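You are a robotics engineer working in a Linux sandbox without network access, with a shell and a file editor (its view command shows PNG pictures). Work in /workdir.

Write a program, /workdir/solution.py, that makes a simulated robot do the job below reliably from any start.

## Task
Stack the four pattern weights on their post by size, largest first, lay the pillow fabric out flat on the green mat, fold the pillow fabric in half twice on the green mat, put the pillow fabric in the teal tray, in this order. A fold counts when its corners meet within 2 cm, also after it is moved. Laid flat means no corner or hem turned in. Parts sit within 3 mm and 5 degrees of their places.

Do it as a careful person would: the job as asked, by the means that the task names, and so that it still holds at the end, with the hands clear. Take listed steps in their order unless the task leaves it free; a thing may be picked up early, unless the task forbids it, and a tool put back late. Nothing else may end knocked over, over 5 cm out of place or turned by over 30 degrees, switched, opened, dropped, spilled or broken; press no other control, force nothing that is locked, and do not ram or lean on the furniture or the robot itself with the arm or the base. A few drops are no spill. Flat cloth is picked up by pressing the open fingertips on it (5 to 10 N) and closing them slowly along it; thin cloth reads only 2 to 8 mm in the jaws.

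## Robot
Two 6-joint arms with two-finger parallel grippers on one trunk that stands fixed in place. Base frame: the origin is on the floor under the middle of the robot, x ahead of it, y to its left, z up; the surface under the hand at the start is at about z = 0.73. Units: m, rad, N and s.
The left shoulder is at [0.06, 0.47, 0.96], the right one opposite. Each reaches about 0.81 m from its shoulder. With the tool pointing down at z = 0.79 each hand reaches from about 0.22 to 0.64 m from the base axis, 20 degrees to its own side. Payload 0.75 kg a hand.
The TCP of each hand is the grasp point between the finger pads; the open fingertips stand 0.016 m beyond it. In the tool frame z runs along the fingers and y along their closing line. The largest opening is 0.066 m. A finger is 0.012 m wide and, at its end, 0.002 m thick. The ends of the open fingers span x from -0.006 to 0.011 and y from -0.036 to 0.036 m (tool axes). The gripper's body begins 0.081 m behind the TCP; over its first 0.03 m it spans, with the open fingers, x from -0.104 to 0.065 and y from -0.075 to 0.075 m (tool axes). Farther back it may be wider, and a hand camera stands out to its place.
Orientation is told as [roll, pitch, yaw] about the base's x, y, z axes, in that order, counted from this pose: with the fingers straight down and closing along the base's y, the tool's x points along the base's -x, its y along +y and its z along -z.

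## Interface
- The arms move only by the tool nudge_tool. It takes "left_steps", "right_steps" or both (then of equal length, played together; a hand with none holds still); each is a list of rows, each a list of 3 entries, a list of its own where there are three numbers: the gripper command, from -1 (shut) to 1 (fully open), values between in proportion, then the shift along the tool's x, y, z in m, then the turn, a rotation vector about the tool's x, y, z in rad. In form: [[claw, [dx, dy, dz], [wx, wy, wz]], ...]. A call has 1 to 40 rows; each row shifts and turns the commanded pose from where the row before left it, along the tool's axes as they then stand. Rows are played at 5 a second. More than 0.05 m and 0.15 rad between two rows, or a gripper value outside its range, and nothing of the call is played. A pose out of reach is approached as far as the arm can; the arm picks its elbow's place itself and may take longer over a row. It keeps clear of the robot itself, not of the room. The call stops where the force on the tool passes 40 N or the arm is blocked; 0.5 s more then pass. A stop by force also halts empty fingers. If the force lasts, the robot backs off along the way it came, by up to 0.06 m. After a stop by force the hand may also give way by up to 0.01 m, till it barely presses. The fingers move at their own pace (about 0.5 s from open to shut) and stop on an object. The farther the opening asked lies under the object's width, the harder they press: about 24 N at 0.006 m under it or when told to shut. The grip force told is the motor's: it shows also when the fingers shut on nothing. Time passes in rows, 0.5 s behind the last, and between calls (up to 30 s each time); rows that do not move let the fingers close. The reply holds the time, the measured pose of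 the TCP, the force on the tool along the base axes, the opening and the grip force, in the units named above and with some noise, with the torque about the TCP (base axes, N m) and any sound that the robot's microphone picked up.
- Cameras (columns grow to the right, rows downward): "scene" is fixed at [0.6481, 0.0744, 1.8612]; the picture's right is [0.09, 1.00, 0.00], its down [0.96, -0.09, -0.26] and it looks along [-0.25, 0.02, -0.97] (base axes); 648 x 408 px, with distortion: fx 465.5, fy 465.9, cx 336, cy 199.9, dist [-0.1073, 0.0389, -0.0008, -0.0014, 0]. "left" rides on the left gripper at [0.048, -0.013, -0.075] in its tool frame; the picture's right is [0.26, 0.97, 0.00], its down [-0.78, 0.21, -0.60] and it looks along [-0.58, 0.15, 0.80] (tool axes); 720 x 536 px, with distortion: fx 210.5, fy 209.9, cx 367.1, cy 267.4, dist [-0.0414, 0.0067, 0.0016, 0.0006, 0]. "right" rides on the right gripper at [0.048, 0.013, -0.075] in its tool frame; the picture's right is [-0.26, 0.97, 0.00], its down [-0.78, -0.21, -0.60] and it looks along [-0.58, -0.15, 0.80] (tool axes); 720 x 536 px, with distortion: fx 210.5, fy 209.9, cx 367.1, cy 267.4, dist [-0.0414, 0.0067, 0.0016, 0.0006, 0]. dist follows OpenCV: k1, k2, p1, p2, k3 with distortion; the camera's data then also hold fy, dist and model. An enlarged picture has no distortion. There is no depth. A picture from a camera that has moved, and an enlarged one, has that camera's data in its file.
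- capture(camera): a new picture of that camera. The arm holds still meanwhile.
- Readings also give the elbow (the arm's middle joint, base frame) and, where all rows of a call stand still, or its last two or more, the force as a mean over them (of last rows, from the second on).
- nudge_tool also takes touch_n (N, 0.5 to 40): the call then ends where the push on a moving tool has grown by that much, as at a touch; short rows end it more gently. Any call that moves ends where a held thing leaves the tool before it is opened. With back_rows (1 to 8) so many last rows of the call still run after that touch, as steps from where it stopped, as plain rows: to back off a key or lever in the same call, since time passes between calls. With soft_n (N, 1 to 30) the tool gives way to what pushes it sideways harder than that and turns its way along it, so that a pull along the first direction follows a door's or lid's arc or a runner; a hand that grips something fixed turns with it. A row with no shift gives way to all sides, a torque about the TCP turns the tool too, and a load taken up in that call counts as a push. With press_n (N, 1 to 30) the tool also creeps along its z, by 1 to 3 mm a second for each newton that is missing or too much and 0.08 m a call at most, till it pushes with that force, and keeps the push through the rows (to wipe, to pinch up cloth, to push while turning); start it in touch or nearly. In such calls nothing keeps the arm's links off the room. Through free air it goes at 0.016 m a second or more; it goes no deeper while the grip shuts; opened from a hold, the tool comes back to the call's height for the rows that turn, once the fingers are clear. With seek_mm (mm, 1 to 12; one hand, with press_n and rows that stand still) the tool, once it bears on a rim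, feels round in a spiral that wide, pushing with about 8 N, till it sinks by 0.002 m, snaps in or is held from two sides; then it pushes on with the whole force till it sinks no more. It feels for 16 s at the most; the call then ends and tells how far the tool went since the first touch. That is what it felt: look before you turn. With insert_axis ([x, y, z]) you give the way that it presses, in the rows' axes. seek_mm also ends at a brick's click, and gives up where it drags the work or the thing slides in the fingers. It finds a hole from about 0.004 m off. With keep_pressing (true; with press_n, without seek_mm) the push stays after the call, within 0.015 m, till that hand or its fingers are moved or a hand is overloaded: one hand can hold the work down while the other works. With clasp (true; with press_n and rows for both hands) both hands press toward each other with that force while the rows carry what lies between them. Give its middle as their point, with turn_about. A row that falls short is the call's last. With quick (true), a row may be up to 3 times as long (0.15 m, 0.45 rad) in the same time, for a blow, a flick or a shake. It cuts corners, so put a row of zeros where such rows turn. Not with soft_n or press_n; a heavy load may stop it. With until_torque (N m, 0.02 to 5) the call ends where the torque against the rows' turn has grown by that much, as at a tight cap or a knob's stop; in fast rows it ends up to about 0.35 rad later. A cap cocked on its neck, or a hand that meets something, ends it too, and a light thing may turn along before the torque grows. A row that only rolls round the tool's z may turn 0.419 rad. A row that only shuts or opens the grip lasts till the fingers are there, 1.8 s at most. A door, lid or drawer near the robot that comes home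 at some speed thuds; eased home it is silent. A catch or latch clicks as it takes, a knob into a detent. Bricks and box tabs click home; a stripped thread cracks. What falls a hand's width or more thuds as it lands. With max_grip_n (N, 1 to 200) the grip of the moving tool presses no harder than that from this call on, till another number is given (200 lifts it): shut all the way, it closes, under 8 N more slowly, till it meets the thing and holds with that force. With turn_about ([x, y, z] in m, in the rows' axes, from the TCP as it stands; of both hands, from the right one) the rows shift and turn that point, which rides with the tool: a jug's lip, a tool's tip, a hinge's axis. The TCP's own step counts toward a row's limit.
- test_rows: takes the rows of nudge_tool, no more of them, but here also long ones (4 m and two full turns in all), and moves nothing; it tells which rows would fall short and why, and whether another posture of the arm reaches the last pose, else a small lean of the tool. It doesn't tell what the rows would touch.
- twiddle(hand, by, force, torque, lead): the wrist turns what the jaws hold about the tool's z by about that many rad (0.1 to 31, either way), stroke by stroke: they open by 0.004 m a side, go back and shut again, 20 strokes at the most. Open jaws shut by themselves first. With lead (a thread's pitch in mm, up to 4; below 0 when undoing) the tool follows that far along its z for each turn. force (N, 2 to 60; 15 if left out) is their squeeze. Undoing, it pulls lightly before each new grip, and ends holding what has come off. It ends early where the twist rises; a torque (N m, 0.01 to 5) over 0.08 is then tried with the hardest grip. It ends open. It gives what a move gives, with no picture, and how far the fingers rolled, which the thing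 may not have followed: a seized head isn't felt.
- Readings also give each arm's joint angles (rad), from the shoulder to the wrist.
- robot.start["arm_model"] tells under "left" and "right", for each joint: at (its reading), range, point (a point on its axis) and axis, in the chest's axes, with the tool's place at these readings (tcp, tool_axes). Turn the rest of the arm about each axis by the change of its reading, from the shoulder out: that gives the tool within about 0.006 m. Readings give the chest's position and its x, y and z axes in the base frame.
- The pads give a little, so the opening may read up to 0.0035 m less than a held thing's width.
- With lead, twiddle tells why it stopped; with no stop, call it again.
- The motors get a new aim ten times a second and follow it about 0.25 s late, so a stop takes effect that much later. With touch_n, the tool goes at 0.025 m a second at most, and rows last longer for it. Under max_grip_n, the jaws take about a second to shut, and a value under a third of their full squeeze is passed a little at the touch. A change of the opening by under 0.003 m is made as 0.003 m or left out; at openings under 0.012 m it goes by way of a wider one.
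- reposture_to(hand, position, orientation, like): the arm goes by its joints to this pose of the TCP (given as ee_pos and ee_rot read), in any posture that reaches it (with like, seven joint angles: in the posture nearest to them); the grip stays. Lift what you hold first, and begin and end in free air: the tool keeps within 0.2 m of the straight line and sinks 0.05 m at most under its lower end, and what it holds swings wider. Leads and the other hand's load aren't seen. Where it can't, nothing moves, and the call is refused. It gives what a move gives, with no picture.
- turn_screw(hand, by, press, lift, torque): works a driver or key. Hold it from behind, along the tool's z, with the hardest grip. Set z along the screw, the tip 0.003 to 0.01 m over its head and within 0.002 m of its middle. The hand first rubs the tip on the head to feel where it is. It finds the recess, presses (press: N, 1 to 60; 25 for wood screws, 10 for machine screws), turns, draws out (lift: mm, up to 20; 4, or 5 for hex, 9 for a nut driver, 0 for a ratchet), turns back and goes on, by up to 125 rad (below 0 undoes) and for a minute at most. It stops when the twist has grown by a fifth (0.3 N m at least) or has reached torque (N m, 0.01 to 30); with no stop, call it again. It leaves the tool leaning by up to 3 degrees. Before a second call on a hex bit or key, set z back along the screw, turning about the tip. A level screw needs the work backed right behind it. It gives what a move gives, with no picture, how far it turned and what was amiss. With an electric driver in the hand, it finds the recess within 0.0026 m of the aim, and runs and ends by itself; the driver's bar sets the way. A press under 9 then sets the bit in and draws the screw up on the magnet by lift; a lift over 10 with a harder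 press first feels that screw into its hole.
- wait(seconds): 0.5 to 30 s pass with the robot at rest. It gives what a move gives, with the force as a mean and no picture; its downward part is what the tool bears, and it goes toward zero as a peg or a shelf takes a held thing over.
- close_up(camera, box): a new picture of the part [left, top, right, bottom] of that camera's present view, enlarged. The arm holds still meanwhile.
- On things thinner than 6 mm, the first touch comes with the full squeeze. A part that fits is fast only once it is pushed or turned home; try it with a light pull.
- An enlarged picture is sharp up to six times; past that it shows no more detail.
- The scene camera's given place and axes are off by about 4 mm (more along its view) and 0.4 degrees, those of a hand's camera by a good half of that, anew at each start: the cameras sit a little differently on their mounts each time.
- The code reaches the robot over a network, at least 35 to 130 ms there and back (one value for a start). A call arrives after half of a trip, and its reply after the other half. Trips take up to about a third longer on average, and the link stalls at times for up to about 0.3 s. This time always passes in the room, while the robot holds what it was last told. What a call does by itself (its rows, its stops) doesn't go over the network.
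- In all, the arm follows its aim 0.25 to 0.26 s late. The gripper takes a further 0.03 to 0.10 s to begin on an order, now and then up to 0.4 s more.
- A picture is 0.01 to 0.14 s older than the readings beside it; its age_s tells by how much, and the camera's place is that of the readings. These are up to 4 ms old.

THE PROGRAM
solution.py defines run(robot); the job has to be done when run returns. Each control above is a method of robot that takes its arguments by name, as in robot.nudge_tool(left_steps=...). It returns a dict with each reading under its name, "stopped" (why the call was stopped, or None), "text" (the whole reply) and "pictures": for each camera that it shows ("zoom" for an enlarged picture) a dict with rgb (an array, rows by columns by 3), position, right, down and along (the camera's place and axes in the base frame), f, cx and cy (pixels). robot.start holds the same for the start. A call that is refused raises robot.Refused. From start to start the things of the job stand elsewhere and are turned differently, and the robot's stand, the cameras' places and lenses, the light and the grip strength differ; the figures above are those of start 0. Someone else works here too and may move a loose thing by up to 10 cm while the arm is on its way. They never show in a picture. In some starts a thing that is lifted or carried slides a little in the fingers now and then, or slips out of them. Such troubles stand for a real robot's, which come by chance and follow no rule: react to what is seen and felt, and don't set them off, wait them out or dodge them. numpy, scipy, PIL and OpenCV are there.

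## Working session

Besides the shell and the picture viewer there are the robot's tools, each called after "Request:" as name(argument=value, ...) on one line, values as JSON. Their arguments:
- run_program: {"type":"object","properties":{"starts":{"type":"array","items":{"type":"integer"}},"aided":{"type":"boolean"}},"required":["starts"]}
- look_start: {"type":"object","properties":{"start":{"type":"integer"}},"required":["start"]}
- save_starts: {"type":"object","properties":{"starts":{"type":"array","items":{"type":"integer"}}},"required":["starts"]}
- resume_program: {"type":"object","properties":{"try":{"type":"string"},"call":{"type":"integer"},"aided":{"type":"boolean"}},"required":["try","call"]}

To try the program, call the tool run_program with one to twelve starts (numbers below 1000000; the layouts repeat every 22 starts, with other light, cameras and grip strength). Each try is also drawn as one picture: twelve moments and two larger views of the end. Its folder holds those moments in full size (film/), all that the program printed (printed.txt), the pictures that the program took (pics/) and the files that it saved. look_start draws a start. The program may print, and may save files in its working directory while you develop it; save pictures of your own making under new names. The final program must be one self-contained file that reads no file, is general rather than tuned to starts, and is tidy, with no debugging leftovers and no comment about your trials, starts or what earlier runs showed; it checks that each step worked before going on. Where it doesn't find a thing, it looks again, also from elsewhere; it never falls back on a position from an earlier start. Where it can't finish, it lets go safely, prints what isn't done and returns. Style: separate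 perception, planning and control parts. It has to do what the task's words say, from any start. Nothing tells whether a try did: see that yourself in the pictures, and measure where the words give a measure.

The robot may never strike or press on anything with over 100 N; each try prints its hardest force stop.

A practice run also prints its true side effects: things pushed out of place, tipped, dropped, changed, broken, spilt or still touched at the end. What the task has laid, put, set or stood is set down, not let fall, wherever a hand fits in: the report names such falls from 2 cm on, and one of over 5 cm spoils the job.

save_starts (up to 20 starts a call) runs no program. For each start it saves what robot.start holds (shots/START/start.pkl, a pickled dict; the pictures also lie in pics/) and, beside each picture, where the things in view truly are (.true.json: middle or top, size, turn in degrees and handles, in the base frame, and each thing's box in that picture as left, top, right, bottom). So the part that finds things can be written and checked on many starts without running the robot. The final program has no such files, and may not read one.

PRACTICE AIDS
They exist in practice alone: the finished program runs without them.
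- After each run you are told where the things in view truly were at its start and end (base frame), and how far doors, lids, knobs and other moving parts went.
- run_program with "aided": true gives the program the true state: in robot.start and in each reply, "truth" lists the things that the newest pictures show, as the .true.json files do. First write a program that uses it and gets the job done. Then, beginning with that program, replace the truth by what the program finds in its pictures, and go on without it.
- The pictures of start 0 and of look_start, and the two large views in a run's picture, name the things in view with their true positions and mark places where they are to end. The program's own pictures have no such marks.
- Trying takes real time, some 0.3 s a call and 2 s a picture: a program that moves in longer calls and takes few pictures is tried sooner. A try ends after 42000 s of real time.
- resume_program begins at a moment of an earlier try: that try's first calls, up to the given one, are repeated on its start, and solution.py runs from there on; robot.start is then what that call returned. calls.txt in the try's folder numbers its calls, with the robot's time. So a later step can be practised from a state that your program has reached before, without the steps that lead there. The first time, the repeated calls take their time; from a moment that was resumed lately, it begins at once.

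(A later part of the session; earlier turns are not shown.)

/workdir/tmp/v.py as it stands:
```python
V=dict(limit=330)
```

```bash
cd /workdir; for d in runs/069_*; do echo "== $d"; grep -h -e 'NOTE FLAT' -e 'NOTE FOLD' -e 'NOTE MISHAP' -e 'NOTE DONE' -e 'NOTE FAILED' -e 'NOTE size' -e Error $d/log.txt | sed -e 's/^\[\([0-9]*\) [^]]*\] NOTE/\1/' | tr '\n' '|'; echo; done
```

```text
== runs/069_start0
210 MISHAP the fabric shows no long hem|228 FAILED time|
== runs/069_start1
242 MISHAP the fabric shows no long hem|251 FAILED time|
== runs/069_start10
114 FLAT 144|168 MISHAP a hand was stopped on its way|244 FAILED time|
== runs/069_start11
285 FAILED time|
== runs/069_start12
257 FAILED time|
== runs/069_start2
188 FLAT 247|257 FOLD[[-12,11,10],[1,-9,1]]|257 size 10.0 14.0 1.019|295 FOLD[45,[25,5,3],[-1,0,5],[-16,-15,1],[-7,10,3]]|295 size 20.0 16.0 1.094|311 FOLD[48,[16,4,5],[-5,6,9],[-21,-13,32],[11,2,5]]|311 size 26.0 7.0 1.118|311 DONE 432|
== runs/069_start3
113 FLAT 144|177 MISHAP a crease is out of reach|215 FLAT 278|280 MISHAP a crease is out of reach|284 FLAT 367|308 MISHAP a crease is out of reach|312 FLAT 402|312 MISHAP a crease is out of reach|316 FLAT 406|316 MISHAP a crease is out of reach|320 FLAT 410|320 MISHAP a crease is out of reach|324 FLAT 414|324 MISHAP a crease is out of reach|328 FLAT 419|328 MISHAP a crease is out of reach|328 FAILED a crease is out of reach|
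== runs/069_start4
118 MISHAP a corner has slipped out|253 FAILED time|
== runs/069_start5
111 FLAT 152|130 MISHAP a hand was stopped on its way|227 MISHAP no corner of the fabric hangs free|236 FAILED time|
== runs/069_start6
158 MISHAP no corner of the fabric hangs free|311 FAILED time|
== runs/069_start7
109 FLAT 152|156 FOLD[[0,16,1],[-2,-14,2]]|156 size 10.0 19.0 1.028|191 FOLD[40,[12,-9,1],[-18,-5,2],[-8,-4,1],[14,18,1]]|191 size 24.0 8.0 1.095|207 FOLD[44,[11,-8,5],[-13,-3,10],[-13,-12,16],[14,22,5]]|207 size 28.0 3.0 1.095|207 DONE 309|
== runs/069_start9
110 FLAT 150|171 MISHAP a crease is out of reach|175 FLAT 236|236 MISHAP a crease is out of reach|277 FLAT 369|336 FOLD[[-4,11,1],[-2,-9,2]]|336 size 9.0 18.0 1.03|368 FOLD[34,[8,-10,3],[-18,-6,2],[0,0,1],[10,16,1]]|368 size 17.0 12.0 1.079|385 FOLD[41,[10,-5,8],[-10,-1,8],[-10,-12,23],[10,19,5]]|385 size 22.0 1.0 1.042|385 DONE 526|
```

```bash
cd /workdir; ls; wc -l src/*; cat mk.py; cat v.sh
```

```text
cam.py
core.py
cors.py
dev.py
e1.py
e10.py
e11.py
e12.py
e13.py
e14.py
e15.py
e16.py
e17.py
e18.py
e19.py
e2.py
e20.py
e21.py
e22.py
e23.py
e24.py
e25.py
e26.py
e27.py
e28.py
e29.py
e3.py
e30.py
e31.py
e32.py
e33.py
e34.py
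e35.py
e36.py
e37.py
e38.py
e39.py
e4.py
e5.py
e6.py
e7.py
e8.py
e9.py
ed.py
fitm.py
kin.py
ld.py
mk.py
mont.py
pick.py
pics
reg.py
runs
shots
solution.py
src
start0
summ.py
tmp
tops.py
v.sh
xb.py
xf.py
xlib.py
  144 src/00_head.py
  195 src/10_view.py
  119 src/15_things.py
  200 src/20_fabric_view.py
  129 src/30_arm.py
   70 src/35_reach.py
   26 src/38_weight_plan.py
  224 src/40_fabric_plan.py
  177 src/50_rig.py
  118 src/55_hands.py
   58 src/60_calib.py
  140 src/65_weights.py
  229 src/75_fabric.py
  120 src/80_fold.py
 1949 total
#!/usr/bin/env python3
"""mk.py [experiment.py [run call]] : build solution.py"""
import sys, glob, pickle, base64, zlib, re
src=''.join(open(f).read() for f in sorted(glob.glob('/workdir/src/*.py')))
open('/workdir/core.py','w').write(src+'\ndef log(*a): pass\ndef off_truth(*a): pass\ndef top_error(*a): pass\n')
if len(sys.argv)==1:
    out=''.join(l for l in src.splitlines(True) if not l.rstrip().endswith('#dev')).rstrip()+'\n'
else:
    out=src.replace('def run(robot)','def real_run(robot)')+open('/workdir/dev.py').read()+''.join(open(f).read() for f in sys.argv[1].split(','))
    if len(sys.argv)>2:
        D=[]
        for arg in sys.argv[2:]:
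            r,n=arg.split(':'); d=pickle.load(open(f'/workdir/runs/{r}/state.pkl','rb')); n=int(n)
            d['state']=d.pop('states')[n]; d['n']=n; d['name']=r; D.append(d)
        out+='\nSTATE=%r\n'%base64.b64encode(zlib.compress(pickle.dumps(D)))
open('/workdir/solution.py','w').write(out); compile(out,'solution.py','exec')
#!/bin/bash
# v.sh experiment 'variant' run:call...
e=$1; echo "V=$2" > tmp/v.py; shift; shift; ./mk.py $e,tmp/v.py "$@"
```

```bash
cd /workdir; cat src/80_fold.py src/40_fabric_plan.py
```

```text
def look_afresh(rig, table):
    """Take the hands out of the way and see how everything stands; tells the fabric's silhouette."""
    park(rig)
    survey(rig, table)
    return look_at_fabric(rig, table)


def square_up(rig, table, seen):
    """Slide the flat fabric within reach for its first fold, and draw it square; tells its silhouette."""
    spot = plan_fold_spot(rig.arms, table, seen.box)
    log('fold spot', spot)  #dev
    for _ in range(5):
        gaps()  #dev
        shortfalls = [seen.shortfall(line) for line in seen.DIAGONALS]
        places = {hand: corner.place + 0.045 * corner.inward for hand, corner in seen.hem(-1).items()}
        if np.ptp(shortfalls) > 0.007:
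            stroke(rig, table, plan_stretch(seen, seen.DIAGONALS[np.argmax(shortfalls)]))
        elif length(spot.place((0.125, 0.0)) - seen.box.place((0.125, 0.0))) > 0.012:
            stroke(rig, table, {hand: (place, spot.place(seen.box.local(place)) - place) for hand, place in places.items()})
        else:
            break
        seen = look_afresh(rig, table)
    if seen.area < 0.96 * FABRIC_SIZE.prod():
        raise Mishap("the fabric has rucked up")
    return seen


def take_layers(rig, grips, fold, aside):
    """Gather all layers in the jaws. Jaws that have missed a lower layer let the rest out, and try a little aside."""
    travel(rig, grips, fold.opening)
    for _ in range(3):
        press_down(rig, grips, fold.push)
        rig.set_jaws(dict.fromkeys(grips, FABRIC_GRIP), rows=7)
        rig.move({hand: raised(grip, 0.012) for hand, grip in grips.items()}, speed=0.05, rest=2)
        for h in grips: log('PINCHED', h, rig.opening(h)); rig.hand_view(h)  #dev
        missed = [hand for hand in grips if fold is SECOND_FOLD and rig.opening(hand) < FOUR_PLIES]
        if not missed:
            return grips
        press_down(rig, grips)
        rig.set_jaws(dict.fromkeys(grips, fold.opening), rows=6)
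        lift_off(rig, grips)
        grips = {hand: shifted(grip, aside * (hand in missed)) for hand, grip in grips.items()}
    raise Mishap("the jaws do not get hold of all layers")


def fold_in_half(rig, table, fold, grips, goal):
    """Lift the fabric by the line where it is to crease, so that its halves hang together, and trail it down on the mat."""
    grips = take_layers(rig, grips, fold, 0.007 * unit(grips["left"].point - grips["right"].point)[:2])
    for paths in plan_trail(grips, fold, goal):
        if not rig.move(paths, speed=0.12, rest=2):
            raise Mishap("a hand was stopped on its way")
        cg(); [rig.hand_view(h) for h in HANDS]  #dev
    unscoop(rig, HANDS, -goal.axes[:, 0], 0.03)
    return check_fold(look_afresh(rig, table), fold)


def check_fold(seen, fold):
    cg('FOLD'); log('NOTE size', *(1000 * (seen.box.size - fold.size)).round(), round(seen.area / fold.size.prod(), 3))  #dev
    if np.abs(seen.box.size - fold.size).max() > 0.04:
        raise Mishap("the fabric's corners do not meet")
    return seen


def fold_twice(rig, table, seen):
    """Fold the flat fabric across its length and then across its width; tells the packet's silhouette."""
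    seen, mat = square_up(rig, table, seen), table.mat
    far = "left" if seen.middle[1] > 0 else "right"
    grips = plan_crease(rig.arms, table, seen, FIRST_FOLD, (SIDE[far], 0), {far: (0.03, 0.0), OTHER[far]: (0.025, 0.5)})
    goal = Rectangle(mat.place((-0.165, 0.0)) * [1, 0.5], None, 0.0)
    seen = fold_in_half(rig, table, FIRST_FOLD, grips, goal)
    swivel(rig, plan_quarter_turn(rig.arms, table, seen.box))
    grips = plan_crease(rig.arms, table, look_afresh(rig, table), SECOND_FOLD, (0, 1), {"left": (0.07, 0.6), "right": (0.025, 0.5)})
    cg('SW')  #dev
    return fold_in_half(rig, table, SECOND_FOLD, grips, plan_packet_spot(table))


def put_in_tray(rig, table, seen):
    """Take the packet by its closed end and draw it over the tray's wall, so that its layers stay lying on each other."""
    take_layers(rig, {"left": plan_scoop(rig.arms["left"], table, seen)}, SECOND_FOLD, -0.004 * seen.box.axes[:, 1])
    survey(rig, table)
    tray = table.vessels["teal tray"].outline
    if not rig.move({"left": plan_tray_entry(tray)}, speed=0.08, rest=1):
        raise Mishap("a hand was stopped on its way")
    unscoop(rig, ["left"], tray.axes[:, 1], 0.05)
    seen = check_fold(look_afresh(rig, table), SECOND_FOLD)
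    log('NOTE in', round(1000 * table.vessels["teal tray"].outline.depth(seen.rim).min()))  #dev
    if table.vessels["teal tray"].outline.depth(seen.rim).min() < -0.01:
        raise Mishap("the packet hangs over the tray's wall")


def put_fabric_away(rig, table, to_do):
    """Spread the fabric, fold it and put it in the tray; after a mishap it is taken up afresh."""
    tried = []
    for _ in range(FABRIC_ROUNDS):
        try:
            to_do[:] = STEPS[1:]
            seen = spread_out(rig, table, tried)
            log('NOTE FLAT', round(Spy.t))  #dev
            to_do.pop(0)
            seen = fold_twice(rig, table, seen)
            to_do.pop(0)
            put_in_tray(rig, table, seen)
            return to_do.pop(0)
        except Mishap as mishap:
            log('NOTE MISHAP', mishap)  #dev
            trouble = str(mishap)
            set_down(rig, table)
    raise StepFailed(trouble)


def run(robot):
    rig, to_do = Rig(robot), list(STEPS)
    try:
        table = Table(calibrate(rig))
        park(rig)
        survey(rig, table)
        stack_weights(rig, table)
        put_fabric_away(rig, table, to_do)
    except StepFailed as trouble:
        print(f"Stopped, as {trouble}. Not done: {'; '.join(to_do)}.")
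# How far inside the rim the fingertips are set down, how wide they open, and the angle from a tip's
# middle line to the pleat that they raise.
Bite = namedtuple("Bite", "margin opening slant")
HEAP_BITE = Bite(0.008, 0.05, 0.0)
# Where a hand has a corner, along and across the corner's middle line, and how it is turned from that line.
Grip = namedtuple("Grip", "offset skew")
HANGING_GRIP = Grip(np.array([0.022, 0.0]), 0.0)
# The corners of the silhouette that a fold brings together, how much of its crease the jaws gather, how
# hard they press, and the size that it leaves.
Fold = namedtuple("Fold", "mates opening push size")
FIRST_FOLD = Fold(((3, 0), (2, 1)), PLEAT_WIDTH, 11.0, FABRIC_SIZE[::-1] * [0.5, 1])
SECOND_FOLD = Fold(((0, 1), (3, 2)), FULL_OPENING, 21.0, FABRIC_SIZE / 2)
CREASE_BIAS = 0.004  # the half that lands below goes the longer way round, and is given more fabric


def hem_bite(hand, way):
    """The bite that gathers the end of a hem which both hands will hold, and will lay down going ahead (1) or back (-1)."""
    return Bite(0.01, PLEAT_WIDTH, -way * SIDE[hand] * np.pi / 4)


def plan_pinch(arm, table, place, facing, opening, twist, lean=(0, 0)):
    """The pose that sets both fingertips on the fabric about a place, and what it costs."""
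    pose, cost = hand_pose(arm, above(place, table.floor_at(place)), facing, table.obstacles, opening, twist,
                           level=True, inside=table.vessels.get(table.vessel_at(place)), lean=lean)
    return raised(pose, 0.001 + 0.004 * abs(pose.axes[2, 0])), cost


def plan_bite(arm, table, tip, bite, swing=0.0):
    """The pose in which to pinch a tip that will then be turned by some angle, and what it costs."""
    edges = heading(bearing(tip.inward) + np.array([-np.pi / 4, np.pi / 4]))
    outward = bearing(arm.outward(tip.place))
    facing = heading(outward + min((wrapped(bearing(tip.inward) + bite.slant + half - outward) for half in (0, np.pi)),
                                   key=lambda twist: max(1.3 * abs(twist), abs(twist + swing))))
    for freedom in (1.5, 0.2):
        place = tip.place + (bite.margin + bite.opening / 2 * np.abs(edges @ leftward(facing))) @ edges
        pose, cost = plan_pinch(arm, table, place, facing, bite.opening, freedom)
        facing = facing_of(pose)
    return pose, cost


def grip_on(corner, pose):
    return Grip(np.array([corner.inward, leftward(corner.inward)]) @ (pose.point[:2] - corner.place),
                bearing(facing_of(pose)) - bearing(corner.inward))


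def plan_release(arm, table, grip, corner):
    """The pose in which a hand has a held corner in a given place."""
    place = corner.place + grip.offset @ [corner.inward, leftward(corner.inward)]
    return plan_pinch(arm, table, place, heading(bearing(corner.inward) + grip.skew), PLEAT_WIDTH, 0.8)[0]


def plan_scoop(arm, table, seen):
    """The pose with one fingertip on the mat before the packet's closed end, and the other on its four layers."""
    ahead, way = seen.box.axes.T
    return plan_pinch(arm, table, seen.rim_toward(way) + (0.005 - FULL_OPENING / 2) * way, ahead, FULL_OPENING, 0.0)[0]


def plan_tray_entry(tray):
    """The poses through which the hand draws the packet over the tray's nearer end wall and onto its floor."""
    return [Pose(above(tray.place((0.0, past - tray.size[1] / 2)), height), hand_axes(tray.axes[:, 0])) for past, height in (
        (-0.05, 0.075), (0.03, 0.07), (0.1, 0.035), (0.185, 0.025), (0.185, 0.013))]


def plan_heap_grip(arms, table, seen, tried):
    """The hand and the place on its rim by which to lift a heap of fabric, away from places tried in vain.

    In a vessel the fingers have most room at the middle of a side."""
    tips, vessel = seen.corners() + seen.tips(), table.vessels.get(table.vessel_at(seen.middle))
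    if vessel:
        floor = vessel.outline.grown(-0.012)
        tips = [Tip(floor.place(side * floor.size / 2 + aside * leftward(side)), -floor.axes @ side, np.pi + 3 * abs(aside))
                for side, aside in product(heading(np.arange(4) * np.pi / 2), (-0.035, -0.012, 0.012, 0.035))]

    def cost(option):
        hand, tip = option
        return (0.03 * plan_bite(arms[hand], table, tip, HEAP_BITE)[1] + 0.5 * abs(tip.angle - np.pi / 2)
                + 2 * abs(table.mat.local(tip.place)[1]) + 0.8 * tip.place[0]
                + 0.2 * sum(length(tip.place - place) < 0.015 for place in tried))

    return min(product(HANDS, tips), key=cost)


def crowding(table, spot):
    """By how much the flat fabric on a spot would come too near to what stands around."""
    rim = np.linspace(spot.corners, np.roll(spot.corners, 1, axis=0), 16)
    return max(0.015 - clearance(table.obstacles, above(rim)).min(), 0)


def plan_spot(table):
    """Where the flat fabric is to lie: on the mat, near the robot, and clear of what stands around."""
    mat, tall = table.mat, [thing for thing in table.obstacles if thing.height > 0.02]

    def cost(spot):
        elbow_room = clearance(tall, above(spot.corners))
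        return (30 * crowding(table, spot) + 30 * max(0.015 - mat.depth(spot.corners).min(), 0)
                + 30 * np.sum(np.maximum(0.09 - elbow_room, 0) ** 2) + abs(spot.middle[0] - 0.46) + 3 * spot.yaw ** 2
                + 0.5 * abs(mat.local(spot.middle)[1]))

    return min((Rectangle(mat.place((x, y)), FABRIC_SIZE, mat.yaw + yaw) for x, y, yaw in product(
        np.arange(-0.04, 0.041, 0.01), np.arange(-0.05, 0.051, 0.005), np.arange(-0.2, 0.21, 0.04))), key=cost)


def next_corner(arm, table, seen, bite, held, loosed):
    """The corner that shares a long hem with a held one, once the fabric has been trailed away from the robot
    by that corner and by another point; None if it is hidden. It trails on that point's side."""
    tips = [tip for tip in seen.tips() if tip.angle < 2.1 and tip.place[0] < seen.rim[:, 0].min() + 0.08
            and length(tip.place - held[:2]) > length(tip.place - loosed[:2]) - 0.02
            and plan_bite(arm, table, tip, bite)[1] < 10]
    return min(tips, key=lambda tip: abs(length(above(tip.place) - held) - HEM_SPAN - 0.03), default=None)


def plan_stretch(seen, line):
    """The strokes, by hand, that draw the fabric taut between a right and a left corner."""
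    right, left = (seen.corners()[index] for index in line)
    pull = unit(left.place - right.place) * np.clip(seen.shortfall(line) / 2 + 0.004, 0.005, 0.04)
    return {hand: (corner.place + 0.035 * corner.inward, SIDE[hand] * pull) for hand, corner in zip(HANDS, (left, right))}


def plan_stroke(arm, table, place, shift):
    """The pose in which shut fingertips begin a stroke, and what it costs."""
    floor, inside = table.floor_at(place), table.vessels.get(table.vessel_at(place))
    pose, cost = max((hand_pose(arm, above(end, floor), None, table.obstacles, STROKING_JAWS, 1.5, inside=inside)
                      for end in (place, place + shift)), key=lambda option: option[1])
    return Pose(above(place, floor + 0.002), pose.axes), cost


def plan_fold_spot(arms, table, lying):
    """Where to slide the flat fabric, so that a hand reaches the middle of its far hem nearly upright."""
    def cost(spot):
        arm, ahead = arms["left" if spot.middle[1] > 0 else "right"], spot.axes[:, 0]
        return (plan_pinch(arm, table, spot.place((0.125, 0.0)), ahead, PLEAT_WIDTH, 0.0)[1] + 30 * crowding(table, spot)
                + 5 * max(-table.mat.depth(spot.corners).min(), 0) + 30 * max(0.255 - spot.corners[:, 0].min(), 0)
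                + 3 * length(spot.corners - lying.corners).mean())

    return min((Rectangle(np.array([x, side * y]), FABRIC_SIZE, side * yaw) for x, y, yaw, side in product(
        np.arange(0.42, 0.47, 0.01), np.arange(0.04, 0.11, 0.015), (-0.08, 0.0, 0.08), (-1, 1))), key=cost)


def plan_quarter_turn(arms, table, lying):
    """The poses through which shut fingertips near its two ends turn the folded fabric, till its crease is on the left."""
    paths = {hand: [] for hand in HANDS}
    for share, hand in product(np.linspace(0, 1, 10), HANDS):
        stage = Rectangle((1 - share) * lying.middle + share * np.array([0.45, 0.02]), None, (1 - share) * lying.yaw - share * 1.5)
        place = stage.place((0.0, SIDE[hand] * (0.115 + 0.003 * share)))
        pose, _ = hand_pose(arms[hand], above(place, 0.002), heading(stage.yaw + 0.75 - 0.75 * SIDE[hand]), table.obstacles,
                            STROKING_JAWS, lean=0.3 * arms[hand].outward(place))
        paths[hand].append(raised(pose, 0.005 * length(pose.axes[2, :2])))
    return paths


def plan_crease(arms, table, seen, fold, toward_left, holds):
    """The poses that pinch the fabric on the line about which its corners fold onto each other best.

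    toward_left: roughly the way along that line from the right hand to the left.
    holds: by hand, how far from the line's end it pinches, and how far it leans away from the other."""
    places = np.array([corner.place for corner in seen.corners()])[np.array(fold.mates)]
    along = heading(np.angle(-np.prod((places - places.mean((0, 1))) @ [1, 1j], axis=1).sum()) / 2 + np.pi / 2)
    along *= np.copysign(1, along @ toward_left)
    middle = places.mean((0, 1)) - CREASE_BIAS * leftward(along)
    line = [place for place in middle + np.arange(-0.3, 0.3, 0.001)[:, None] * along if seen.depth(place) > 0]
    grips = {}
    for hand, end in zip(HANDS, (line[-1], line[0])):
        arm, inward, (inset, lean) = arms[hand], -SIDE[hand] * along, holds[hand]
        facing = along * np.copysign(1, along @ arm.outward(end))
        grips[hand], cost = plan_pinch(arm, table, end + inset * inward, facing, fold.opening, 0.0, lean * inward)
        log('cost', hand, cost)  #dev
        if cost > 10:
            raise Mishap("a crease is out of reach")
    return grips


def plan_packet_spot(table):
    """Where the hands are to lay the second crease down, so that the packet lies on the mat in line with the tray."""
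    tray, mat = table.vessels["teal tray"].outline, table.mat
    place = tray.place((-0.043, -0.35))
    place[1] = min(place[1], 0.11)
    return tray._replace(middle=mat.place(np.clip(mat.local(place), (-0.15, -0.15), (0.0, 0.11))))


def plan_trail(grips, fold, goal):
    """The poses through which two hands lift the fabric by its crease, turn that across a goal,
    and trail the fabric down toward the robot: so far that every layer is drawn straight."""
    middle, crease = (grips["left"].point + grips["right"].point) / 2, grips["left"].point - grips["right"].point
    swing, drop, drag = wrapped(goal.yaw - bearing(-leftward(crease[:2]))), fold.size[0] - fold.opening / 2 + 0.012, 0.1
    start = goal.place((drop + drag + 0.015, 0.0))
    stations = [((1 - share) * middle[:2] + share * start, drop + 0.028, share) for share in np.linspace(0, 1, 7)]
    stations += [(goal.place((short, 0.0)), height, 1.0) for short, height in (
        (drop + drag, drop), (drop + drag - 0.07, drop - 0.02), (drag + 0.02, 0.08), (drag - 0.03, 0.02), (0.0, 0.008))]
    paths = {hand: [] for hand in HANDS}
    for (place, height, share), (hand, grip) in product(stations, grips.items()):
        tilt = share * np.clip(3 * (place[0] - 0.47), 0, 0.7)
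        axes = turn(share * swing * UP) @ turn(-tilt * unit(crease))
        paths[hand].append(Pose(above(place, height) + 0.99 * axes @ (grip.point - middle), axes @ grip.axes))
    return {hand: path[:7] for hand, path in paths.items()}, {hand: path[7:] for hand, path in paths.items()}


def held_across(spot, ahead, span, height):
    """Both hands' points when they hold an edge across a spot, some way ahead of its middle."""
    return {hand: above(spot.place((ahead, SIDE[hand] * span / 2)), height) for hand in HANDS}


def landing(drop, height):
    """For fabric that hangs down by a drop: how far short of its place and how high the held edge
    goes on the way down, so that the rest trails out behind it."""
    return [(drop + 0.05, drop + 0.04), (drop + 0.05, drop + 0.015), (0.78 * drop, 0.78 * drop),
            (0.03, 0.02 + height), (0.0, height)]


def plan_carry(arms, table, facings, stations):
    """Each holding hand's poses through stations, which tell the fingertips' points by hand.

    Two hands that hold the fabric up lean away from each other, so that they keep clear of it."""
    paths = {hand: [] for hand in stations[0]}
    for station in stations:
        middle = np.mean(list(station.values()), axis=0)
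        for hand, point in station.items():
            lean = unit((middle - point)[:2]) * max(point[2] - TABLE_Z, 1.2 - 7 * length((middle - point)[:2]))
            outward = bearing(arms[hand].outward(point))
            facing = heading(outward + np.clip(wrapped(bearing(facings[hand]) - outward), -2.4, 2.4))
            paths[hand].append(hand_pose(arms[hand], point, facing, table.obstacles, 0.03, 0.3, lean=lean,
                                         inside=table.vessels.get(table.vessel_at(point)))[0])
    return paths
```

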